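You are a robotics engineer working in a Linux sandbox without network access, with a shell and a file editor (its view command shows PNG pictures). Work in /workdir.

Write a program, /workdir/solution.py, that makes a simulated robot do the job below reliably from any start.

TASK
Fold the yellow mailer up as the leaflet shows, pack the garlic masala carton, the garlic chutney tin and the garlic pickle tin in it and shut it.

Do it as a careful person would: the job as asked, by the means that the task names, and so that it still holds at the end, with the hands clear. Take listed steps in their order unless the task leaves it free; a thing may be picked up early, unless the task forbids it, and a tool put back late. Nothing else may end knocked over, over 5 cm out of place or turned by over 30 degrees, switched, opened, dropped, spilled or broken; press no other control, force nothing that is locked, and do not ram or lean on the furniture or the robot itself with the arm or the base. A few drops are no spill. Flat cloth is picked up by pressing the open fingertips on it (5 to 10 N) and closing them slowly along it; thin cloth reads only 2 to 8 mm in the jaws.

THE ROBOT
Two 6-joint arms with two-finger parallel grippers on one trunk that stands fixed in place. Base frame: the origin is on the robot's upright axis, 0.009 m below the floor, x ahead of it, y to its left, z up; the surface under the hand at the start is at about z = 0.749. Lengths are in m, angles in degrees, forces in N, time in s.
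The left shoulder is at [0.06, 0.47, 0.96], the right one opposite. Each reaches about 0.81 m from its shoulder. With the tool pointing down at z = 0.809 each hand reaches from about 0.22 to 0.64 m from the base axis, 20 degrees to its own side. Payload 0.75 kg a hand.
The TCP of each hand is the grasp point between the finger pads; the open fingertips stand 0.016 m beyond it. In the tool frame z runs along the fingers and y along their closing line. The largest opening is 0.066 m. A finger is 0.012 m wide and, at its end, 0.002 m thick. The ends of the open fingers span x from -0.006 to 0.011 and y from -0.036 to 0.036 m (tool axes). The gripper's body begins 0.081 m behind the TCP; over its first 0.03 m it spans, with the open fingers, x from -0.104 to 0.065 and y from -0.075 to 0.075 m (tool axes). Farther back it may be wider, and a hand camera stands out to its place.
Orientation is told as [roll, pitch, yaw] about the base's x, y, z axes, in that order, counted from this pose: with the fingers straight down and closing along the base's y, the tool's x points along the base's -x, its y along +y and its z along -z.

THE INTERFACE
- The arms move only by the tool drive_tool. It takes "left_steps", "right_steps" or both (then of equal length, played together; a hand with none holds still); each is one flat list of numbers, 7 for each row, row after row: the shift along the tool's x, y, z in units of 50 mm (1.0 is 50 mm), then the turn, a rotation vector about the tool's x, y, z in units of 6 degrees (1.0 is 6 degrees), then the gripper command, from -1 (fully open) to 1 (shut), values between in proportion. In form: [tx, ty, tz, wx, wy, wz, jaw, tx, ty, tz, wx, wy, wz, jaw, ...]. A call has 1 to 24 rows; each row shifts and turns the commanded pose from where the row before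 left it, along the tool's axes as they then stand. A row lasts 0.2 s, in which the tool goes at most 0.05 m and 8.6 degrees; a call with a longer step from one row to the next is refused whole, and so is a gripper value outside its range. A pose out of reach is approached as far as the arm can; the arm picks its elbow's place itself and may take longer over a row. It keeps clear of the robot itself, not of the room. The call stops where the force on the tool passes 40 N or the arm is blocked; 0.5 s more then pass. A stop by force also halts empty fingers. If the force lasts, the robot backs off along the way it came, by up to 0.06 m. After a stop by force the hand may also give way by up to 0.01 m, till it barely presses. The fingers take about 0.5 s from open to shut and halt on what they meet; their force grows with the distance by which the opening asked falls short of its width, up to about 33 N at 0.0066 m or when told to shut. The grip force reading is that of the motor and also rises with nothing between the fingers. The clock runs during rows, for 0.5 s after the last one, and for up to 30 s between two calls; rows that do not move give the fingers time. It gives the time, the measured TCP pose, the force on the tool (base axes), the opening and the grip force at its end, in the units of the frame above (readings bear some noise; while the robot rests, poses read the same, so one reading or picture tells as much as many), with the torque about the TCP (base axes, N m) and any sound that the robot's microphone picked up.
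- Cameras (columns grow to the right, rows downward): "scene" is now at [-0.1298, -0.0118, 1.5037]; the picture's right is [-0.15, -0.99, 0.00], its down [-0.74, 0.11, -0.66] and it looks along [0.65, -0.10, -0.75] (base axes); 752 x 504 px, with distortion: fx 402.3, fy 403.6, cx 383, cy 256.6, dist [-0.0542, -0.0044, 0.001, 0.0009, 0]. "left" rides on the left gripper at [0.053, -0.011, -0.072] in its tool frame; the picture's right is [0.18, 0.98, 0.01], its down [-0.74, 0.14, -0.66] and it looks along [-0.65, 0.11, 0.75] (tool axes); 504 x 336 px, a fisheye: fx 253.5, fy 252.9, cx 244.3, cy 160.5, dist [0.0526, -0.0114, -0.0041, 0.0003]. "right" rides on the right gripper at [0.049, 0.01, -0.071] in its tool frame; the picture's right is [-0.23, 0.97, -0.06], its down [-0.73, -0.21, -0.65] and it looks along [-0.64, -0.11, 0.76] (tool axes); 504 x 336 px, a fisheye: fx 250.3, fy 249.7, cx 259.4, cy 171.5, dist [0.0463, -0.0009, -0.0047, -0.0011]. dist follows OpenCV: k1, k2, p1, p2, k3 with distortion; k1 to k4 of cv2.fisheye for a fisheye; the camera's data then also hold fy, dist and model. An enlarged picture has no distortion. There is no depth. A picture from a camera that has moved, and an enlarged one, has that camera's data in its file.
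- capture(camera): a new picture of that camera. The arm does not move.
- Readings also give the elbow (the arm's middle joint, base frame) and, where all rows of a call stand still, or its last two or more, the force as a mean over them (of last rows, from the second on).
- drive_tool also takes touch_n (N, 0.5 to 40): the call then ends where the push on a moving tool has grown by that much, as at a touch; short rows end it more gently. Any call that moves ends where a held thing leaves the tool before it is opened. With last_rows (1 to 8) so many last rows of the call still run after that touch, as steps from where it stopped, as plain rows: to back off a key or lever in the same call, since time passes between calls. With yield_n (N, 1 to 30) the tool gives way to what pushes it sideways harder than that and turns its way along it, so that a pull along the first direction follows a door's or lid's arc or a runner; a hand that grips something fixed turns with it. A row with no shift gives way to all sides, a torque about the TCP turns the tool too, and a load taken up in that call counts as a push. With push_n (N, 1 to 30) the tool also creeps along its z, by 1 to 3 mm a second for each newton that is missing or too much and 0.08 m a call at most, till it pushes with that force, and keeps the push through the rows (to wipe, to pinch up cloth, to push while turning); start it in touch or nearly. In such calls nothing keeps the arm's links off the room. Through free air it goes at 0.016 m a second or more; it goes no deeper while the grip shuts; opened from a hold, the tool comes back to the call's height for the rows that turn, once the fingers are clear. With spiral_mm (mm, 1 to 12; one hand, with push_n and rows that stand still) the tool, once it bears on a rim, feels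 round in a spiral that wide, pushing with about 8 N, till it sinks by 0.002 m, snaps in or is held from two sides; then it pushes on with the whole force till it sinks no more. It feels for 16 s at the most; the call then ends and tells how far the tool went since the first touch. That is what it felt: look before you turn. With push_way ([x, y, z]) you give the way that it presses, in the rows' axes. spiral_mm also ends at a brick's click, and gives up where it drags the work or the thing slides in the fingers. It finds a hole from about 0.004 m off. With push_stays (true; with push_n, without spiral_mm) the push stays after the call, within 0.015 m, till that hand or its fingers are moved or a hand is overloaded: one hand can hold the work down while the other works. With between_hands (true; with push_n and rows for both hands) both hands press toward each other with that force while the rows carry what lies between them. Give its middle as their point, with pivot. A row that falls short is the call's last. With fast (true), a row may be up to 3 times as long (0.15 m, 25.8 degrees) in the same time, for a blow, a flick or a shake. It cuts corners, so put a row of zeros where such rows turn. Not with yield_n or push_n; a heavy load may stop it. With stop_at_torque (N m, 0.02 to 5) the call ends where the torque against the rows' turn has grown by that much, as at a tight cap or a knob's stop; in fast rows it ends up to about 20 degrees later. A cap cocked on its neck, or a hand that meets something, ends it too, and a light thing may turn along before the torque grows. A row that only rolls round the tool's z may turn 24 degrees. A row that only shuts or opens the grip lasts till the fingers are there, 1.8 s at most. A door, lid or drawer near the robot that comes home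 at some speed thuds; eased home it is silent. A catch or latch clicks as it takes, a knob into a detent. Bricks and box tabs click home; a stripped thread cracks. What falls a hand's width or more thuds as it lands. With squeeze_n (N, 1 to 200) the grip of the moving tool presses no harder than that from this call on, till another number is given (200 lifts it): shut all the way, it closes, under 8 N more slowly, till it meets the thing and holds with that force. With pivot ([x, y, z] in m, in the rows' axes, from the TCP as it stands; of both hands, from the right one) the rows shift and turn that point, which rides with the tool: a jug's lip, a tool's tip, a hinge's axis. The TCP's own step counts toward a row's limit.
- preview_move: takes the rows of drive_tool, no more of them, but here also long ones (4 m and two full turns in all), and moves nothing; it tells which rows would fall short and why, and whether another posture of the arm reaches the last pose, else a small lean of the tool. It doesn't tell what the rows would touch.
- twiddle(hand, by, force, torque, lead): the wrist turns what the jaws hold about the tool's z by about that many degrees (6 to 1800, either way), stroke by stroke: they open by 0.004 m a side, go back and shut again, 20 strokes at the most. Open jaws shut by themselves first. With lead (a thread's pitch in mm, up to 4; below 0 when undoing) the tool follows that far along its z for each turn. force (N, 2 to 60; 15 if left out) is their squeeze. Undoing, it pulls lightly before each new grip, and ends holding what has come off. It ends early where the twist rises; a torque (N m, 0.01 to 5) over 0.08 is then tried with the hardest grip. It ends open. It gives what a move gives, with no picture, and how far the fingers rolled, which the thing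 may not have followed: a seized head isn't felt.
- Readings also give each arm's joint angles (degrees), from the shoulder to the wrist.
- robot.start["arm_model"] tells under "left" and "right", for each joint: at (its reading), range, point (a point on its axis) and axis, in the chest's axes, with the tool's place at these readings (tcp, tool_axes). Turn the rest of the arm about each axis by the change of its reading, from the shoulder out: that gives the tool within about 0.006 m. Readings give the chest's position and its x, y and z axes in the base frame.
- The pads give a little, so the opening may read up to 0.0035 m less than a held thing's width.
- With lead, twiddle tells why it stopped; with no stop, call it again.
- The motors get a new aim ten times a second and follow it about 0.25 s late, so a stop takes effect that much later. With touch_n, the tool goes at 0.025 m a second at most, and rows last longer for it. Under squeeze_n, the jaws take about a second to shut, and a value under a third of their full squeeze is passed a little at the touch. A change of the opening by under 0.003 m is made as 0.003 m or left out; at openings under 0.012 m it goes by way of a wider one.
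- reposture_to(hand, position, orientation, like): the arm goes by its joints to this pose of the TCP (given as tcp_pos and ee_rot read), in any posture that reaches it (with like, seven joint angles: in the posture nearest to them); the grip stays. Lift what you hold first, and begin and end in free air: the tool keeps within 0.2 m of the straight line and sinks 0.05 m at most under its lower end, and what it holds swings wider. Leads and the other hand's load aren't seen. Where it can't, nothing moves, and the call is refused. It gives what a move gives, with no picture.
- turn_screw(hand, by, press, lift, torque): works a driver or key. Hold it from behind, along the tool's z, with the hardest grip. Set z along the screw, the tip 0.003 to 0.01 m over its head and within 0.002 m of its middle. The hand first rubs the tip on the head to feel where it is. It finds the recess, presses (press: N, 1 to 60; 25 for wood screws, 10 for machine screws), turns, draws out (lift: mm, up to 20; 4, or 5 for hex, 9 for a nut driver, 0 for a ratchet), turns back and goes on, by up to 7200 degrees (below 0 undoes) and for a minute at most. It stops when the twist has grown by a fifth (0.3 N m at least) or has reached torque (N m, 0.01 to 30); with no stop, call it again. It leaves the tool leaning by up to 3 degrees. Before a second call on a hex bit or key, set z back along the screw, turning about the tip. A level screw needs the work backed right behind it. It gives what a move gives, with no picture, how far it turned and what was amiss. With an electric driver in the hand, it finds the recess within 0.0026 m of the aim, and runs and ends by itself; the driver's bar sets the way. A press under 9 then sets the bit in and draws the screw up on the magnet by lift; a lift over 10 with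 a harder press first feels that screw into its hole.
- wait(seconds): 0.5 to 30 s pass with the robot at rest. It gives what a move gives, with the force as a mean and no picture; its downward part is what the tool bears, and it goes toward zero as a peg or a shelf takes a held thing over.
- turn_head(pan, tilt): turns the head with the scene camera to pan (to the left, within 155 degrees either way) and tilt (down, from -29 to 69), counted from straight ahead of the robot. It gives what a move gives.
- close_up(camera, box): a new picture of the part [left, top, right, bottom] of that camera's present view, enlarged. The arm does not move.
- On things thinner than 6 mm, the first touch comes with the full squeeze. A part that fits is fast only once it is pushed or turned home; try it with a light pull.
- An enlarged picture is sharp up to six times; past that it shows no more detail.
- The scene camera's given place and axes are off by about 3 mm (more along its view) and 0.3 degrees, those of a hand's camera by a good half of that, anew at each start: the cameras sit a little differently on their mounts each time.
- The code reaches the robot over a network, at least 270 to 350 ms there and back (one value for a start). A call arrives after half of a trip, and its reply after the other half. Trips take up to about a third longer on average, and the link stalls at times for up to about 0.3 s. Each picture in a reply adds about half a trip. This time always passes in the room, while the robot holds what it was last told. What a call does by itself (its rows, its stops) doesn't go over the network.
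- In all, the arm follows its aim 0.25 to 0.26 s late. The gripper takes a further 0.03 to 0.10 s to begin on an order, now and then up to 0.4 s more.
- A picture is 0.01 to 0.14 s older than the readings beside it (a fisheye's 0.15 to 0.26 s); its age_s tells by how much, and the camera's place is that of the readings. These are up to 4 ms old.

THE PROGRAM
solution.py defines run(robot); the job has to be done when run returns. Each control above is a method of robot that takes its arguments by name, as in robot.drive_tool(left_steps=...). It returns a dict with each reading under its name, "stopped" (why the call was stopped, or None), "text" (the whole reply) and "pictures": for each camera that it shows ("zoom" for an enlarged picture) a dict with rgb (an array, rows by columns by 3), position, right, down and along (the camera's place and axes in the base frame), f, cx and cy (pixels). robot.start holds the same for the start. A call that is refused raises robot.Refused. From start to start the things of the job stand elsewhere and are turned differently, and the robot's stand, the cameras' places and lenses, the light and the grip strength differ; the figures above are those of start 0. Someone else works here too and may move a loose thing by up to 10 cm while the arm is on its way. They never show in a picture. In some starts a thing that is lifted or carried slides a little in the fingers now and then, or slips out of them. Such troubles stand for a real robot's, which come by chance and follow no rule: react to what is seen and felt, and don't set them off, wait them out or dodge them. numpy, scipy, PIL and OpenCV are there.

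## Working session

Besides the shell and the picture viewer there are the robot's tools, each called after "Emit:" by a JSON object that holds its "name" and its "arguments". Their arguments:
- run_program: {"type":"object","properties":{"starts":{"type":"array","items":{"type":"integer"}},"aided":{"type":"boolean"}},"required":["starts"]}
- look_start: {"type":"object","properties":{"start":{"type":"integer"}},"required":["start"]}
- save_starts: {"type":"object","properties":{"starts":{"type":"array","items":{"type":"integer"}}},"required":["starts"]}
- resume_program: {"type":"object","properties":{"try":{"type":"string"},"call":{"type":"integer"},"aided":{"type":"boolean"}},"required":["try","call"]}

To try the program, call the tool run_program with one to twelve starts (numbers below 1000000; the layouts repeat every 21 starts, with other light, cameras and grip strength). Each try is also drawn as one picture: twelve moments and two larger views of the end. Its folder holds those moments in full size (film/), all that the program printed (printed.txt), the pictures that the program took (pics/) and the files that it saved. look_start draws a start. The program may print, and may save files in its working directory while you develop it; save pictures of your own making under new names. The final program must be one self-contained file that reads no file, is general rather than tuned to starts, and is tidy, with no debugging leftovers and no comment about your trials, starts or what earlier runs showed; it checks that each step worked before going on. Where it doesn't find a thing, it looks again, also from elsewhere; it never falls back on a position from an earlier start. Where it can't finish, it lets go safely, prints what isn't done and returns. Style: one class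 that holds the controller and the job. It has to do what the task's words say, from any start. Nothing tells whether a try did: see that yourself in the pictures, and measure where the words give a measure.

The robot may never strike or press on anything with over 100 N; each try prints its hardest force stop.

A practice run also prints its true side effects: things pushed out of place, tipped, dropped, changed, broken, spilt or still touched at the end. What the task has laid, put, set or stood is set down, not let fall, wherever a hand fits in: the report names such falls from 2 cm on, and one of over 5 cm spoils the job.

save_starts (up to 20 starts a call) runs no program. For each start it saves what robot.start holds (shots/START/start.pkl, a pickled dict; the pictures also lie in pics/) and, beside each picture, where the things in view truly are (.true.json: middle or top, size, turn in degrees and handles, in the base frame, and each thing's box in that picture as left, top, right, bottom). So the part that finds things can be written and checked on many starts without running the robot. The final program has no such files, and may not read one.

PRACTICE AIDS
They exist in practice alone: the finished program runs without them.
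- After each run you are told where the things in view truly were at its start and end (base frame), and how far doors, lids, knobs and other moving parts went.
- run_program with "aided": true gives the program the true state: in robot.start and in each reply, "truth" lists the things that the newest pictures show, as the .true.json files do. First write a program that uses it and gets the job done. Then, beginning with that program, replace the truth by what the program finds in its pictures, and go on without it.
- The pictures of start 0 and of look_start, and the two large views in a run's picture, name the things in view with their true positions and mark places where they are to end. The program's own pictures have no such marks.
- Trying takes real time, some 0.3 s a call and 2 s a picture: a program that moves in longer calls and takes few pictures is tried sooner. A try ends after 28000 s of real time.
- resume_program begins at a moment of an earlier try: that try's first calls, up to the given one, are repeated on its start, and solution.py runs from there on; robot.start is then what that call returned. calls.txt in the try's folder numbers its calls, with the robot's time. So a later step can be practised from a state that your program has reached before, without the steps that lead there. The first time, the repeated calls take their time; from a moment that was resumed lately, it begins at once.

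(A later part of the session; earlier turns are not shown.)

Emit:
{"name": "run_program", "arguments": {"starts": [97,1022], "aided": true}}

```text
start 97: the program ran to its end; ended at 396 s after 203 calls; force stops 1, the hardest at 40 N; side effects: none; picture: runs/095_start97/film.png
truly, at the start (base frame, m): yellow mailer middle [0.239, 0.029, 0.738], turned -68.0 degrees; garlic masala carton middle [0.43, 0.324, 0.746], turned 62.0 degrees; yellow mailer inside top [0.243, 0.031, 0.739], turned -68.0 degrees; garlic chutney tin middle [0.678, -0.166, 0.747], turned 42.0 degrees; garlic pickle tin middle [0.586, -0.187, 0.748], turned 95.0 degrees; yellow mailer right inner wall middle [0.315, -0.155, 0.738], turned to 0.0 degrees (shut 90.0, open 0.0); yellow mailer left lid wing middle [0.369, 0.202, 0.738], turned to 0.0 degrees (shut 90.0, open 0.0); yellow mailer right wall top middle [0.302, -0.123, 0.738], turned to 0.0 degrees (shut 90.0, open 0.0); yellow mailer right back ear middle [0.371, -0.049, 0.738], turned to 0.0 degrees (shut 90.0, open 0.0); yellow mailer right outer wall middle [0.289, -0.091, 0.738], turned to 0.0 degrees (shut 90.0, open 0.0); yellow mailer left back ear middle [0.277, 0.178, 0.738], turned to 0.0 degrees (shut 90.0, open 0.0); yellow mailer lid middle [0.41, 0.1, 0.738], turned to -0.0 degrees (shut 90.0, open 0.0); yellow mailer tuck flap middle [0.491, 0.133, 0.738], turned to -0.0 degrees (shut 90.0, open 0.0); yellow mailer right lid wing middle [0.453, -0.002, 0.738], turned to 0.0 degrees (shut 90.0, open 0.0); yellow mailer back wall middle [0.325, 0.065, 0.738], turned to -0.0 degrees (shut 90.0, open 0.0); yellow mailer right front ear middle [0.201, -0.119, 0.738], turned to -0.0 degrees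 (shut 90.0, open 0.0)
truly, at the end (base frame, m): yellow mailer middle [0.393, -0.071, 0.738], turned -68.0 degrees; garlic masala carton middle [0.447, 0.361, 0.746], turned 62.0 degrees; yellow mailer inside top [0.396, -0.07, 0.739], turned -68.0 degrees; garlic chutney tin middle [0.673, -0.362, 0.747], turned 7.0 degrees; garlic pickle tin middle [0.609, -0.289, 0.748], turned 95.0 degrees; yellow mailer right front ear middle [0.354, -0.219, 0.739], turned to 0.4 degrees (shut 90.0, open 0.0); yellow mailer right inner wall middle [0.468, -0.255, 0.738], turned to -0.1 degrees (shut 90.0, open 0.0); yellow mailer right lid wing middle [0.502, -0.146, 0.861], turned to 0.2 degrees (shut 90.0, open 0.0); yellow mailer right wall top middle [0.455, -0.224, 0.738], turned to -0.1 degrees (shut 90.0, open 0.0); yellow mailer right outer wall middle [0.442, -0.192, 0.738], turned to 0.1 degrees (shut 90.0, open 0.0); yellow mailer right back ear middle [0.502, -0.159, 0.768], turned to -6.9 degrees (shut 90.0, open 0.0); yellow mailer tuck flap middle [0.468, -0.04, 0.948], turned to -0.0 degrees (shut 90.0, open 0.0); leaflet middle [0.685, 0.269, 0.869], turned -74.0 degrees; yellow mailer front wall middle [0.307, -0.107, 0.738], turned to 0.7 degrees (shut 90.0, open 0.0); yellow mailer left lid wing middle [0.418, 0.059, 0.861], turned to 0.1 degrees (shut 90.0, open 0.0); yellow mailer lid middle [0.46, -0.043, 0.86], turned to 0.1 degrees (shut 90.0, open 0.0)
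truly, parts that move: yellow mailer right inner wall turns from 90 (shut) to 0 (open) degrees: 0 at the start, -0.1 to 0 on the way, -0.1 at the end; yellow mailer left lid wing turns from 90 (shut) to 0 (open) degrees: 0 at the start, 0 to 0.1 on the way, 0.1 at the end; yellow mailer right wall top turns from 90 (shut) to 0 (open) degrees: 0 at the start, -0.1 to 0 on the way, -0.1 at the end; yellow mailer right back ear turns from 90 (shut) to 0 (open) degrees: 0 at the start, -6.9 to 0.1 on the way, -6.9 at the end; yellow mailer right outer wall turns from 90 (shut) to 0 (open) degrees: 0 at the start, 0 to 0.1 on the way, 0.1 at the end; yellow mailer left back ear turns from 90 (shut) to 0 (open) degrees: 0 at the start, -22.7 to 58.4 on the way, 3.6 at the end; yellow mailer lid turns from 90 (shut) to 0 (open) degrees: -0 at the start, -0 to 0.1 on the way, 0.1 at the end; yellow mailer tuck flap turns from 90 (shut) to 0 (open) degrees: -0 at the start, -0 to -0 on the way, -0 at the end

start 1022: the program ran to its end; ended at 293 s after 148 calls; force stops 0; side effects: none; picture: runs/095_start1022/film.png
truly, at the start (base frame, m): yellow mailer middle [0.278, 0.023, 0.732], turned -59.0 degrees; garlic masala carton middle [0.43, 0.392, 0.741], turned 89.0 degrees; yellow mailer inside top [0.281, 0.025, 0.733], turned -59.0 degrees; garlic chutney tin middle [0.212, -0.271, 0.74], turned 117.0 degrees; garlic pickle tin middle [0.38, -0.308, 0.743], turned -135.0 degrees; yellow mailer right inner wall middle [0.379, -0.148, 0.732], turned to 0.0 degrees (shut 90.0, open 0.0); yellow mailer right wall top middle [0.361, -0.119, 0.732], turned to 0.0 degrees (shut 90.0, open 0.0); yellow mailer right outer wall middle [0.344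, -0.089, 0.732], turned to 0.0 degrees (shut 90.0, open 0.0); yellow mailer right front ear middle [0.261, -0.129, 0.732], turned to -0.0 degrees (shut 90.0, open 0.0); yellow mailer left outer wall middle [0.211, 0.135, 0.732], turned to 0.0 degrees (shut 90.0, open 0.0); yellow mailer back wall middle [0.358, 0.071, 0.732], turned to -0.0 degrees (shut 90.0, open 0.0); yellow mailer left back ear middle [0.294, 0.175, 0.732], turned to 0.0 degrees (shut 90.0, open 0.0); yellow mailer left wall top middle [0.194, 0.165, 0.732], turned to 0.0 degrees (shut 90.0, open 0.0); yellow mailer front wall middle [0.198, -0.024, 0.732], turned to 0.0 degrees (shut 90.0, open 0.0); yellow mailer left front ear middle [0.136, 0.082, 0.732], turned to -0.0 degrees (shut 90.0, open 0.0); yellow mailer right back ear middle [0.419, -0.036, 0.732], turned to 0.0 degrees (shut 90.0, open 0.0)
truly, at the end (base frame, m): yellow mailer middle [0.391, -0.068, 0.732], turned -70.0 degrees; garlic masala carton middle [0.43, 0.392, 0.741], turned 89.0 degrees; yellow mailer inside top [0.394, -0.067, 0.733], turned -70.0 degrees; garlic chutney tin middle [0.302, -0.481, 0.74], turned 82.0 degrees; garlic pickle tin middle [0.433, -0.422, 0.743], turned -135.0 degrees; yellow mailer right front ear middle [0.347, -0.215, 0.733], turned to 0.2 degrees (shut 90.0, open 0.0); yellow mailer right inner wall middle [0.46, -0.255, 0.732], turned to -0.1 degrees (shut 90.0, open 0.0); yellow mailer right wall top middle [0.448, -0.223, 0.732], turned to -0.1 degrees (shut 90.0, open 0.0); yellow mailer right lid wing middle [0.497, -0.147, 0.855], turned to 0.0 degrees (shut 90.0, open 0.0); yellow mailer right outer wall middle [0.436, -0.19, 0.732], turned to 0.1 degrees (shut 90.0, open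 0.0); yellow mailer right back ear middle [0.497, -0.159, 0.762], turned to -7.8 degrees (shut 90.0, open 0.0); yellow mailer front wall middle [0.304, -0.101, 0.733], turned to 1.0 degrees (shut 90.0, open 0.0); yellow mailer tuck flap middle [0.466, -0.04, 0.942], turned to -0.0 degrees (shut 90.0, open 0.0); yellow mailer left lid wing middle [0.42, 0.061, 0.855], turned to 0.0 degrees (shut 90.0, open 0.0); yellow mailer lid middle [0.459, -0.043, 0.854], turned to 0.1 degrees (shut 90.0, open 0.0); yellow mailer back wall middle [0.451, -0.046, 0.764], turned to 84.8 degrees (shut 90.0, open 0.0)
truly, parts that move: yellow mailer right inner wall turns from 90 (shut) to 0 (open) degrees: 0 at the start, -0.1 to 0 on the way, -0.1 at the end; yellow mailer right wall top turns from 90 (shut) to 0 (open) degrees: 0 at the start, -0.1 to 0 on the way, -0.1 at the end; yellow mailer right outer wall turns from 90 (shut) to 0 (open) degrees: 0 at the start, 0 to 0.1 on the way, 0.1 at the end; yellow mailer right front ear turns from 90 (shut) to 0 (open) degrees: -0 at the start, -0 to 0.2 on the way, 0.2 at the end; yellow mailer left outer wall turns from 90 (shut) to 0 (open) degrees: 0 at the start, 0 to 2.1 on the way, 0.4 at the end; yellow mailer back wall turns from 90 (shut) to 0 (open) degrees: -0 at the start, -0 to 144.4 on the way, 84.8 at the end; yellow mailer left back ear turns from 90 (shut) to 0 (open) degrees: 0 at the start, -23.2 to 66.3 on the way, 4 at the end; yellow mailer left wall top turns from 90 (shut) to 0 (open) degrees: 0 at the start, 0 to 0.1 on the way, 0.1 at the end
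```

```bash
cd /workdir && grep lift_edge runs/095_start97/log.txt | head -60; grep -n "def lift_edge" -A70 src/e_fold.py | head -130
```

```text
112 196s    > raise_wall:12.lift_edge:20.go:11 l w0.0 off[ 0.8 -3.9  3.1] F4 
113 197s    > raise_wall:12.lift_edge:21 l w0.0 off[-0.1 -2.7  1. ] F8 
114 198s    > raise_wall:12.lift_edge:22 l w0.0 off[-0.1 -2.6  1.2] F7 
115 200s    > raise_wall:12.lift_edge:23 l w0.0 off[-0.3 -4.   3.8] F19 
116 202s    > raise_wall:12.lift_edge:27.stroke:1 l w0.0 off[ 0.5 -0.2  1.2] F18 r w55.9 off[-0.6  0.7 -1.7] F18 
117 204s    > raise_wall:12.lift_edge:28.stroke:1 l w0.0 off[-0.4  1.8 -3.2] F14 r w55.9 off[-0.6  0.7 -1.7] F19 
118 208s    > raise_wall:12.lift_edge:29.stroke:1 l w0.0 off[-1.3 -5.2  1. ] F9 r w55.9 off[-0.6  1.  -1.6] F19 
119 211s    > raise_wall:12.lift_edge:34.stroke:1 l w0.0 off[ 0.5  0.  -0.5] F11 r w55.9 off[-0.7  0.8 -1.6] F19 
120 211s look raise_wall:12.lift_edge:35 True met1.00 M[239.9  31.6 741.3  22.4] err[0.9 0.6 3.3 0.4] 
121 213s    > raise_wall:12.lift_edge:20.go:11 l w0.0 off[-1.2  1.  -0.1] F8 
122 215s    > raise_wall:12.lift_edge:21 l w0.0 off[-0.5  0.2  0. ] F8 
123 216s    > raise_wall:12.lift_edge:22 l w0.0 off[-0.9  0.1  0.3] F7 
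124 218s    > raise_wall:12.lift_edge:23 l w0.0 off[-1.  -0.7  4.1] F31 
125   !! raise_wall:12.lift_edge:27.stroke:1 stopped in row 4 (left hand): the force on the tool passed its limit at 40 N (the readings are from after the stop); the commanded pose is now the measured one None
125 220s    > raise_wall:12.lift_edge:27.stroke:1 l w0.0 off[0. 0. 0.] F4 r w55.7 off[0. 0. 0.] F6 
126 222s    > raise_wall:12.lift_edge:28.stroke:1 l w0.0 off[-0.4  0.9 -1.1] F11 r w55.9 off[-1.2  1.3 -1.2] F12 
127 227s    > raise_wall:12.lift_edge:29.stroke:1 l w0.0 off[-1.6 -3.3  0.1] F8 r w55.7 off[-3.   3.1 -1.3] F10 
128 230s    > raise_wall:12.lift_edge:34.stroke:1 l w0.0 off[ 0.7  2.1 -1.6] F10 r w55.9 off[-3.9  1.8 -1.2] F13 
129 230s look raise_wall:12.lift_edge:35 True met1.00 M[237.3  30.4 741.3  22.6] err[ 0.3  0.4  3.3 -0.4] 
131 233s    > raise_wall:12.lift_edge:20.go:11 l w0.0 off[ 0.4  0.4 -0.9] F8 
132 234s    > raise_wall:12.lift_edge:21 l w0.0 off[ 0.5 -0.2 -0.4] F8 
133 235s    > raise_wall:12.lift_edge:22 l w0.0 off[ 0.3 -1.   0.7] F8 
134 237s    > raise_wall:12.lift_edge:23 l w0.0 off[ 0.2 -1.5  3.2] F21 
135 239s    > raise_wall:12.lift_edge:27.stroke:1 l w0.0 off[0.6 2.  1.3] F27 r w56.0 off[-11.1  12.4  -0.8] F4 
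136 241s    > raise_wall:12.lift_edge:28.stroke:1 l w0.0 off[-0.2 -3.8 -0.6] F11 r w56.0 off[-9.1  9.1 -0.7] F6 
137 245s    > raise_wall:12.lift_edge:29.stroke:1 l w0.0 off[-0.1 -5.4  2.1] F7 r w56.0 off[-13.2  14.6  -1.1] F7 
138 248s    > raise_wall:12.lift_edge:34.stroke:1 l w0.0 off[ 0.1 -0.6 -0.3] F10 r w56.1 off[-9.2  7.1 -1.1] F10 
139 248s look raise_wall:12.lift_edge:35 False met0.97 M[243.6  18.3 741.3  23.5] err[ 0.6  1.3  3.3 -0.5] 
140 250s    > raise_wall:12.lift_edge:20.go:11 l w0.0 off[-0.6  1.8 -0.5] F8 
141 252s    > raise_wall:12.lift_edge:21 l w0.0 off[-0.3  0.5 -0.1] F8 
142 252s    > raise_wall:12.lift_edge:22 l w0.0 off[-0.3  0.1 -0.9] F7 
143 254s    > raise_wall:12.lift_edge:23 l w0.0 off[-0.2 -0.1  4.7] F28 
144 256s    > raise_wall:12.lift_edge:27.stroke:1 l w0.0 off[ 0.3 -6.8  4.8] F7 r w56.0 off[-7.9  5.9 -0.7] F5 
145 258s    > raise_wall:12.lift_edge:28.stroke:1 l w0.0 off[ 1.  -7.7  1.9] F8 r w56.0 off[-8.6  6.7 -0.7] F6 
146 262s    > raise_wall:12.lift_edge:29.stroke:1 l w0.0 off[ 0.4 -4.6  3.3] F6 r w56.1 off[-8.9  6.5 -1. ] F6 
147 266s    > raise_wall:12.lift_edge:34.stroke:1 l w0.0 off[0.5 0.3 1.4] F11 r w56.1 off[-8.8  6.1 -1.3] F13 
148 266s look raise_wall:12.lift_edge:35 True met0.98 M[244.6  17.4 741.3  23.7] err[ 0.6  1.4  3.3 -0.3] 
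149 267s    > raise_wall:12.lift_edge:20.go:11 l w0.0 off[-0.4  2.1  1.3] F7 
150 269s    > raise_wall:12.lift_edge:21 l w0.0 off[1.  1.1 0.7] F10 
151 270s    > raise_wall:12.lift_edge:22 l w0.0 off[0.1 0.7 0.4] F8 
152 271s    > raise_wall:12.lift_edge:23 l w0.0 off[-0.1 -1.   2.2] F18 
153 273s    > raise_wall:12.lift_edge:27.stroke:1 l w0.0 off[-0.3 -6.3  1.5] F9 r w55.9 off[-9.3  8.2 -0.6] F4 
154 275s    > raise_wall:12.lift_edge:28.stroke:1 l w0.0 off[ -0.1 -10.8   2.8] F9 r w55.9 off[-13.6  15.   -0.6] F6 
155 280s    > raise_wall:12.lift_edge:29.stroke:1 l w0.0 off[-1.3 -4.5  2.2] F6 r w55.9 off[-12.4  11.9  -1.1] F7 
156 283s    > raise_wall:12.lift_edge:34.stroke:1 l w0.0 off[-0.1 -1.3  0.5] F10 r w56.0 off[-9.   3.5 -1.2] F10 
157 283s look raise_wall:12.lift_edge:35 False met1.00 M[254.9   2.4 741.3  23.2] err[0.9 0.4 3.3 0.2] 
158 284s    > raise_wall:12.lift_edge:20.go:11 l w0.0 off[-0.3  3.   1. ] F7 
159 286s    > raise_wall:12.lift_edge:21 l w0.0 off[-1.  -0.2  1.5] F8 
160 287s    > raise_wall:12.lift_edge:22 l w0.0 off[ 0.4 -0.4  0.2] F8 
161 289s    > raise_wall:12.lift_edge:23 l w0.0 off[-0.3 -1.3  5.3] F33 
162 290s    > raise_wall:12.lift_edge:27.stroke:1 l w0.0 off[ 0.2 -2.3  1.8] F20 r w55.9 off[-5.9  4.1 -0.8] F10 
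163 293s    > raise_wall:12.lift_edge:28.stroke:1 l w0.0 off[-1.  -7.8 -0.3] F10 r w56.1 off[-9.2 10.3 -0.7] F5 
164 297s    > raise_wall:12.lift_edge:29.stroke:1 l w0.0 off[-0.6 -6.2  2.8] F6 r w55.9 off[-14.7  14.5  -0.8] F7 
165 300s    > raise_wall:12.lift_edge:34.stroke:1 l w0.0 off[ 1.2 -0.5 -1.3] F10 r w56.1 off[-9.7  4.4 -1.2] F8 
166 300s look raise_wall:12.lift_edge:35 False met1.00 M[264.7 -13.4 741.3  24.2] err[0.7 1.6 3.3 0.2] 
167 302s    > raise_wall:12.lift_edge:20.go:11 l w0.0 off[2.3 2.4 0.4] F8 
168 304s    > raise_wall:12.lift_edge:21 l w0.0 off[ 0.4  0.8 -0.3] F9 
169 305s    > raise_wall:12.lift_edge:22 l w0.0 off[ 1.  -0.2 -0. ] F9 
170 306s    > raise_wall:12.lift_edge:23 l w0.0 off[ 0.3 -1.2  3.3] F27 
171 308s    > raise_wall:12.lift_edge:27.stroke:1 l w0.0 off[0.8 0.5 1.2] F27 r w56.0 off[-7.6  3.4 -1. ] F12 
62:    def lift_edge(self, h, name, x, y, radius, force):
63-        """Bend a flat panel up by the friction of the shut fingers on its free edge.
64-
65-        The other hand, which holds the mailer down, pushes back.
66-        """
67-        def at(angle, out, up, push=0):
68-            point = x, y + radius * cos(angle) + out, radius * sin(angle) + up
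69-            tips = self.at(h, hand(point, 7, lean=best))[0]
70-            return tips, 0, push * unit((holder - tips)[:3, 3] * [1, 1, 0])
71-
72-        def stroke(way, step):
73-            self.move({h: way, other: [(holder, self.gap[other], press - 0.8 * push)
74-                                       for _, _, push in way]}, step, firm=True)
75-
76-        other = OTHER[h]
77-        holder, press = self.tips(other), self.force[other]
78-        best = self.easiest(h, (0, -8, -16, -24),
79-                            lambda lean: self.at(h, hand((x, y + radius + 25, 5), 7, lean=lean)), 8)
80-        for depth, more in ((4, 0), (4.5, 0.5), (3.5, 1), (5, -0.5), (2.5, 0.5), (6, 1.5), (4, 0)):
81-            start, push = self.slope(h, name), force + more
82-            self.go(h, at(0, 25, 70))
83-            self.move({h: at(0, 10, 20)}, free=True, squeeze_n=200)
84-            self.move({h: at(0, 9, 5)}, free=True)
85-            self.move({h: at(0, 9, -depth)}, step=3, firm=True)
86-            landed = apply(self.tool(h, self.joints(h)), TIP)[2] - self.mailer[2, 3]
87-            angles = np.linspace(0, 57, 6)[1:]
88-            if start < 4:
89-                stroke([at(0, 2, landed - 1, push)], 2)
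90-                stroke([at(0, 0, landed + 4, push)], 1)
91-                stroke([at(angle, min(angle / 20, 2), landed, np.interp(angle, (36, 60), (push, 2)))
92-                        for angle in angles], 3)
93-            else:
94-                stroke([at(0, 2, landed - 1), at(0, -8, landed + 4)], 1.5)
95-                stroke([at(angle, -8, 0) for angle in angles], 3)
96-            stroke([at(29, 4, 0), at(29, 25, 5), at(29, 45, 55)], 12)
97-            self.look(h, **{name: (0, 76)})
98-            if self.slope(h, name) > 17:
99-                return
100-        raise RuntimeError(f"the {h} {name} does not come up off the table")
101-
102-    def pinch(self, h, name, point, toward, bend=1, spin=0, gap=40, back=50, **angles):
103-        """Take a panel by its faces, coming along its plane; angles bend it as the jaws shut.
104-
105-        The lower fingertip keeps about midway between the table and the panel's raised edge.
106-        """
107-        grip, angles = hand((*point, 0), 90, toward, spin), {**self.angles(h), **angles}
108-        now, held = frame(name, self.angles(h)) @ grip, frame(name, angles) @ grip
109-        halfway = pose((now + held)[:3, 3] / 2, held[:3, :3])
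110-        lowest = min(0.37 * self.slope(h, name), 10) + abs(held[2, 1]) * gap / 2
111-
112-        def at(off, up=0, opening=gap):
113-            x, y, z = apply(now, (0, 0, -off))
114-            return self.at(h, pose((x, y, up + max(z, lowest)), held[:3, :3]), opening)
115-
116-        self.go(h, at(back + 15, 25), bend)
117-        self.move({h: at(back)}, free=True)
118-        self.move({h: [at(25), at(8), at(0)]}, step=10)
119-        self.move({h: [at(0, 0, 8), self.at(h, halfway, 8)]}, still=1, squeeze_n=200)
120-        self.move({h: self.at(h, held)}, still=2)
121-        self.pinched[h] = name, grip
122-        if self.has_card(h):
123-            self.expect(h, **angles)
124-        return self.has_card(h)
125-
126-    def regrip(self, h, name, point, toward):
127-        """Slide the jaws along the card that they hold, and pinch it at another point."""
128-        if self.has_card(h):
129-            self.pinched[h] = name, hand((*point, 0), 90, toward)
130-            held = frame(name, self.angles(h)) @ self.pinched[h][1]
131-            self.move({h: self.by(h, gap=16)}, still=1)
132-            self.move({h: self.at(h, held @ pose((0, 0, -10)), 16)}, step=10, free=True)
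```

```bash
cd /workdir && grep lift_edge runs/095_start97/log.txt | grep -c "look "; grep lift_edge runs/095_start97/log.txt | grep "look "; sed -n 1,61p src/e_fold.py; ls runs | tail -20
```

```text
7
120 211s look raise_wall:12.lift_edge:35 True met1.00 M[239.9  31.6 741.3  22.4] err[0.9 0.6 3.3 0.4] 
129 230s look raise_wall:12.lift_edge:35 True met1.00 M[237.3  30.4 741.3  22.6] err[ 0.3  0.4  3.3 -0.4] 
139 248s look raise_wall:12.lift_edge:35 False met0.97 M[243.6  18.3 741.3  23.5] err[ 0.6  1.3  3.3 -0.5] 
148 266s look raise_wall:12.lift_edge:35 True met0.98 M[244.6  17.4 741.3  23.7] err[ 0.6  1.4  3.3 -0.3] 
157 283s look raise_wall:12.lift_edge:35 False met1.00 M[254.9   2.4 741.3  23.2] err[0.9 0.4 3.3 0.2] 
166 300s look raise_wall:12.lift_edge:35 False met1.00 M[264.7 -13.4 741.3  24.2] err[0.7 1.6 3.3 0.2] 
175 318s look raise_wall:12.lift_edge:35 True met0.99 M[267.3 -18.9 741.3  25.5] err[ 0.3  1.1  3.3 -0.5] Lbe26
    # ------------------------------------------------------------------ moves on the card

    def hold(self, h, place, spots, tilts, z=0, gap=56, force=11, spin=-90):
        """Hold the mailer down with the open fingers' tips, at the first spot within reach.

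        If a place is given, the mailer is brought there first.
        """
        def at(choice, height=10, out=0, push=0):
            x, y, tilt = choice
            tips = hand((x - out / 10, y + out, z + height), tilt, spin=spin)
            return self.at(h, tips, gap, (0, 0, -push))

        for _ in range(5):
            if place is not None:
                self.relocate(place)
            best = self.easiest(h, [(*spot, tilt) for spot in spots for tilt in tilts], at)
            self.go(h, at(best, 125 - z, 200 - best[1]))
            if self.look():
                self.move({h: [at(best, 100 - z, 8), at(best, 25)]}, free=True)
                self.move({h: at(best, 11)}, free=True)
                self.move({h: [at(best, 4), at(best, 4, 0, force)]}, step=3, firm=True)
                if self.look():
                    return
                self.leave(h)
            self.home(LEFT, RIGHT)
        raise RuntimeError("the mailer does not stay under the hand")

    def leave(self, h):
        """Take a hand up off the mailer and out to its own side."""
        _, y, z = apply(inv(self.mailer), self.tips(h)[:3, 3])
        up, out = max(25, 90 - z), max(30, 215 - y * SIDE[h])
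        self.move({h: self.by(h, (0, 0, 10))}, step=5)
        self.move({h: [self.by(h, (0, 0, up)), self.by(h, (-10, out, up + 40))]})

    def grab_wall(self, h):
        """Hold the finished tray by a side wall, leaning as far off the lid as the deck allows."""
        def at(lean, shift=0, gap=0, push=0):
            return self.at(h, hand(np.add((-40, 94.7, 42), shift), lean=lean), gap, (0, 0, -push))

        for _ in range(6):
            if self.on_wall == h:
                return self.look()
            best = self.easiest(h, range(30, 9, -4), at, 8)
            self.go(h, at(best, (-10, 70, 80), 34))
            if self.look():
                self.move({h: at(best, (-10, 0, 40), 34)}, free=True)
                self.move({h: at(best, gap=34)})
                self.move({h: at(best)}, still=3, squeeze_n=200)
                self.on_wall = h
                if 6 < self.width(h) < 13:
                    self.move({h: at(best, push=8)})
                else:
                    self.free_wall()
        raise RuntimeError("the tray's wall cannot be grasped")

    def free_wall(self):
        h, self.on_wall = self.on_wall, None
        self.move({h: self.by(h)})
        self.move({h: self.by(h, gap=30)}, still=2)
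        self.move({h: [self.by(h, (-12, 0, 40)), self.by(h, (-10, 140, 80))]})

090_start102
090_start20
090_start92
090_start93
090_start94
090_start95
090_start96
090_start99
091_start101
092_start101
093_start101
093_start82
094_start1022
094_start1025
094_start1029
094_start1048
094_start1090
094_start97
095_start1022
095_start97
```

```bash
cd /workdir && sed -n 133,420p src/e_fold.py
```

```text
            self.move({h: self.at(h, held, 8)}, step=4, still=1)
            self.move({h: self.at(h, held)}, still=2)

    def has_card(self, h):
        return 0.8 < self.width(h) < 6

    def turn(self, h, mailer=None, hold=0, **goal):
        """Bend creases to these angles by the pinched panel, and slide the mailer to a pose."""
        if not self.has_card(h):
            return
        (name, grip), start = self.pinched[h], self.angles(h)
        mailer = self.mailer if mailer is None else mailer
        count = np.ceil(max([steps_between(self.mailer, mailer, 12, 4),
                             *(abs(goal[key] - start[key]) / 5 for key in goal)]))
        way = []
        for share in np.arange(1, count + 1) / count:
            angles = {key: a + (goal.get(key, a) - a) * share for key, a in start.items()}
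            way.append(self.at(h, frame(name, angles) @ grip,
                               mailer=blend(self.mailer, mailer, share)))
        self.move({h: way}, step=12, turn=8)
        self.mailer = mailer
        self.expect(h, **goal)
        if hold:
            self.wait(hold)

    def release(self, h, gap=30, back=60, away=(0, 40, 50)):
        self.move({h: self.by(h, gap=gap)}, still=1)
        self.move({h: self.by(h, (0, 0, 8), back)}, step=15)
        self.move({h: self.by(h, away)})

    def relocate(self, place, near=(25, 8)):
        """Slide the mailer to a pose, unless it is near it: by a side wall, or else by a wing."""
        for _ in range(3):
            if steps_between(self.mailer, place, *near) < 1:
                return
            h = RIGHT if heading(self.mailer) + heading(place) > self.mailer[1, 3] / 3 else LEFT
            if self.rolled(h):
                self.grab_wall(h)
                tips = pose((0, 0, 3)) @ inv(self.mailer) @ self.tips(h)
                self.move({h: [(blend(self.mailer, place, share) @ tips, 0, np.zeros(3))
                               for share in (0, 0.5, 1)]}, step=6, turn=2)
                self.mailer = place
                self.free_wall()
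            else:
                self.pinch(h, "wing", (205, 120), 30, gap=30)
                self.turn(h, place)
                self.release(h, away=(0, 90, 20))
            self.look()

    # ------------------------------------------------------------------ the steps of the job

    def survey(self):
        """Find the mailer, the table and the leaflet, and calibrate both arms on the blank."""
        self.home(LEFT, RIGHT)
        self.find_blank()
        self.find_table()
        self.find_leaflet()
        for h in SIDE:
            self.calibrate(h)

    def ear_reach(self, h):
        tips = frame("back_ear", {"back": 9, "back_ear": 45}) @ hand((103, 120, 0), 90, 60)
        q = self.solve(h, self.at(h, tips)[0], -1)
        return min(*(q - JOINT_RANGE[0]), *(JOINT_RANGE[1] - q))

    def make_room(self):
        front, back = sorted(SIDE, key=self.ear_reach)
        flat, middle = self.work_place(back, 340, 20, 5, True), self.work_place(front, 340, 0, 0)
        beside = sorted((-155 * SIDE[back], 250 * SIDE[back]))
        self.find_goods(*GOODS)
        self.set_aside(GOODS, [
            (self.mailer, 270, *beside), (flat, 280, *beside), (flat, 65, -235, 235),
            (self.work_place(front, 395, 70, -24), 65,
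             *sorted((-235 * SIDE[front], 290 * SIDE[front]))),
            (middle, 999, -235, 235), (middle, 30, -325, 325)])

    def attempts(self, h, name, least, count=3):
        """Count the attempts at a fold, until it is seen to stay bent by the least angle."""
        for attempt in range(count):
            if self.angles(h)[name] < least:
                yield attempt
        if self.angles(h)[name] < least:
            raise RuntimeError(f"the {name.replace('_', ' ')} panel does not stay folded")

    def raise_wall(self, h, wall):
        """Fold the back or the front wall up, with one of its ears as a handle."""
        ahead, ear = (1 if wall == "back" else -1), wall + "_ear"
        places = [self.work_place(h, 340, 20, 5, True),
                  self.work_place(OTHER[h] if wall == "back" else h, 395, 70, -24),
                  self.work_place(h, 340, 0, 0)]
        start, end = places[:2] if wall == "back" else places[1:]
        for _ in self.attempts(h, wall, 72, 4):
            spots = [(90, 90), (160, 70)] if self.angles(h)["back"] < 10 else []
            self.hold(OTHER[h], start if wall == "front" else None,
                      [*spots, (10 * ahead, 153), (10 * ahead, 195)], (14, 27, 36))
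            if self.slope(h, ear) < 17:
                self.lift_edge(h, ear, 88 * ahead, 95, 56, 4)
            now, far = self.angles(h), wall == "back" and self.ear_reach(h) < 1
            raised = {wall: max(now[wall], 4.5 + 4.5 * ahead),
                      ear: max(now[ear], 49.5 - 4.5 * ahead - 0.6 * now[wall])}
            self.pinch(h, ear, (103 * ahead, 120),
                       *((115, 1) if far else (96 - 36 * ahead, -ahead)), **raised)
            self.leave(OTHER[h])
            self.home(OTHER[h])
            if wall == "back":
                self.turn(h, start)
            if not far:
                self.turn(h, **{wall: 70, ear: 20})
                self.turn(h, **{wall: 110, ear: 0})
                self.turn(h, **{wall: 140, ear: -24})
                self.turn(h, end)
                self.turn(h, hold=15, **{wall: 148})
                self.turn(h, **{wall: 86, ear: 5})
            self.release(h)
            self.look(h, **{wall: (0, 100)})

    def fold_ears(self, h):
        self.hold(OTHER[h], self.work_place(h, 340, 0, 0), [(0, 153)], [27])
        for ear in ("back_ear", "front_ear"):
            for attempt in self.attempts(h, ear, 68):
                wall = self.angles(h)["back"]
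                if ear == "back_ear":
                    self.pinch(h, ear, (101, 128), 58, -1, back=55)
                    self.turn(h, back_ear=40)
                    self.turn(h, back_ear=70, back=min(wall, 75))
                else:
                    self.pinch(h, ear, (-101, 125), 180, back=40)
                self.turn(h, hold=15, **{ear: 136 + 6 * attempt})
                self.turn(h, **{ear: 82})
                self.turn(h, back=wall)
                self.release(h, back=35, away=(-10, 50, 50))
                self.look(h, **{ear: (-8, 100)})
        self.leave(OTHER[h])

    def crease_side(self, h):
        """Soften the creases at the foot and the top of an outer wall.

        The jaws reach over the inner wall's own crease, lest it give way instead of the top one.
        """
        self.hold(OTHER[h], self.work_place(h, 340, 0, 0), [(-10, 36)], [5], gap=20, spin=-160)
        for _ in range(4):
            if self.slope(h, "inner") < 17:
                self.lift_edge(h, "inner", 0, 165, 63, 3.5)
            top = max(self.slope(h, "inner"), 42) - self.angles(h)["outer"]
            self.pinch(h, "inner", (-5, 210), 100, back=45, top=top, inner=0)
            self.turn(h, outer=45, top=30)
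            self.turn(h, hold=6, outer=86, top=10)
            self.turn(h, outer=48, top=25)
            self.regrip(h, "top", (-10, 164.5), 110)
            self.turn(h, hold=8, outer=28, top=74)
            self.turn(h, outer=34, top=46)
            held = self.has_card(h)
            self.release(h, gap=22, back=75, away=(0, 60, 10))
            self.look(h, SIDE_SHAPES)
            if held and self.angles(h)["outer"] > 20:
                return self.leave(OTHER[h])
        raise RuntimeError(f"the {h} outer wall does not come up")

    def gather(self, h):
        """Draw the front and the back wall upright, by pressing on the ears of one side."""
        now = self.angles(h)

        def at(share, up, push=0):
            angles = {**now, **{wall: now[wall] + (91 - now[wall]) * share
                                for wall in ("back", "front")}}
            ends = []
            for ear, ahead in (("back_ear", 1), ("front_ear", -1)):
                rim = np.array([(ahead * np.interp(y, (95, 127, 151), (121.5, 119, 106)), y, 0)
                                for y in range(100, 150)])
                nearest = abs(apply(frame(ear, now), rim)[:, 0] - 33 * ahead).argmin()
                ends.append(apply(frame(ear, angles), rim[nearest]))
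            y = unit(ends[0] - ends[1])
            x = unit(np.cross(y, [0, -sin(5), -cos(5)]))
            tips = pose(np.mean(ends, 0) + [0, 0, up], np.c_[x, y, np.cross(x, y)])
            return self.at(h, tips, norm(ends[0] - ends[1]) - 2, (0, 0, -push))

        self.move({h: at(0, 30)}, free=True)
        self.move({h: at(0, 10)}, free=True)
        self.move({h: [at(0, 1), at(0, -2, 8)]}, step=3)
        for share in (0.5, 1):
            self.move({h: at(share, -3, 8)}, still=1)

    def rolling(self, h, outer, curl, push=0, shift=(0, 0, 0)):
        """The target at which the leading finger lies on a side wall that is rolled so far."""
        top, slope = min(90, 0.85 * curl), outer + curl
        panel = frame("inner", {"outer": outer, "top": top, "inner": curl - top})
        tilt = np.interp(slope, (90, 150, 185, 230), (30, 26, 24, 0))
        point = apply(panel, (-16, np.interp(slope, (150, 200), (210, 216)), -2))
        if slope < 73:
            point = apply(panel, (-16, 228, -1.5)) + [0, 1 - 18 * cos(73), -18 * sin(73)]
        gap = min(62, (102 - point[1]) / cos(tilt)) if slope > 175 else 62
        force = push * np.array([0, -sin(max(slope, 73)) * (slope < 180), cos(max(slope, 73))])
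        return self.at(h, hand(point + shift, tilt, lean=17) @ pose((0, gap / 2, 0)), gap, force)

    def push_over(self, h):
        """Push a side wall up with the leading finger, and curl it in between the fingers."""
        now = self.angles(h)
        start = min(now["outer"], 90), min(now["top"] + now["inner"], 150), 0
        far, near = ((0, 40, 50), (0, 25, 0)) if sum(start) < 125 else ((0, 8, 100), (0, 7, 12))
        self.go(h, self.rolling(h, *start, far))
        self.move({h: self.rolling(h, *start, near)}, free=True)
        stages = np.maximum(start, [start, (70, 56, 1), (84, 70, 1.5), (88, 88, 2), (89, 105, 3),
                                    (90, 125, 3), (90, 145, 2), (90, 168, 0)])
        self.move({h: [self.rolling(h, *stage) for a, b in zip(stages, stages[1:])
                       for stage in np.linspace(a, b, 4)]}, step=6)
        self.expect(h, outer=90, top=90, inner=90, back=89, front=89, back_ear=90, front_ear=90)

    def astride(self, h, z, gap=0, push=0, y=94.7, tilt=0):
        """The target at which the fingers stand on both sides of a side wall."""
        return self.at(h, hand((-16, y, z), tilt, lean=18), gap, (0, 0, -push))

    def close_wall(self, h, height, clicks):
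        """Squeeze a rolled wall flat and work its tabs home, till so many clicks are heard.

        As the hand rocks and sinks from its height, it draws the inner wall down.
        """
        def rock(*stages, **options):
            self.move({h: [self.astride(h, z, 0, push, tilt=tilt) for z, push, tilt in stages]},
                      step=2, turn=1.5, still=3, firm=True, **options)

        self.move({h: self.astride(h, height)}, still=4, squeeze_n=8)
        rock((height, 0, 0), squeeze_n=200)
        for up in range(3, 9):
            if self.width(h) > 11:
                rock((height + up, 0, 7), (height - 2, 4, 0))
        for z in np.arange(height - 3, 2, -2).clip(11):
            rock((z, 8, 5), squeeze_n=8)
            rock((z, 8, 5), squeeze_n=200)
            rock((z, 8, -5))
            if self.clicks >= clicks:
                break
        rock((z, 5, 0))

    def rolled(self, h):
        now = self.angles(h)
        return now["outer"] > 80 and now["top"] + now["inner"] > 160

    def roll_side(self, h):
        """Roll a side wall up and in over the ears, till its tabs click into the base."""
        other, clicks = OTHER[h], self.clicks + 2
        if self.rolled(other):
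            self.grab_wall(other)
        else:
            self.go(other, self.at(other, hand((-15, 200, 125), 5, spin=-90), 60))
            self.look()
            self.gather(other)
        for height in (14, 34, 40):
            stayed = self.rolled(h)
            self.push_over(h)
            self.close_wall(h, 14 if stayed else height, clicks)
            locked = stayed or self.clicks >= clicks
            if locked and not self.on_wall:
                self.leave(other)
            gap, y = (36, 90) if locked else (OPEN, 86)
            self.move({h: self.astride(h, 12, gap, y=y)}, still=2)
            self.move({h: self.astride(h, 80, gap, y=y)})
            self.leave(h)
            self.look(h, SIDE_SHAPES)
            if locked:
                break
        if not (locked and self.rolled(h)):
            raise RuntimeError(f"the {h} inner wall's tabs do not click home")
        if self.on_wall:
            self.free_wall()
        self.hold(h, None, [(-25, 93)], [1], 62.5, gap=40, force=19)
        self.wait(4)
        self.leave(h)
        self.look()

    def fold_wing(self, h):
        self.relocate(self.work_place(RIGHT, 362, 0, -7 * (1 - SIDE[h])), (16, 5))
        self.grab_wall(OTHER[h])
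        for attempt in self.attempts(h, "wing", 80):
            self.pinch(h, "wing", (213, 125), 0, gap=26, back=45)
            self.turn(h, hold=25, wing=156 + 3 * attempt)
            self.turn(h, wing=90)
            self.release(h, gap=24, back=45, away=(0, 110, 20))
            self.look(h, flap=(-24, 12), wing=(0, 110))
        if h == LEFT:
            self.free_wall()

    def fold_flap(self):
        for _ in self.attempts(RIGHT, "flap", 40):
            self.grab_wall(LEFT)
            self.pinch(RIGHT, "flap", (287, 45), 48, spin=180, gap=30)
            self.turn(RIGHT, hold=25, flap=94)
            self.turn(RIGHT, flap=56)
            self.release(RIGHT, gap=24, away=(0, 50, 50))
```

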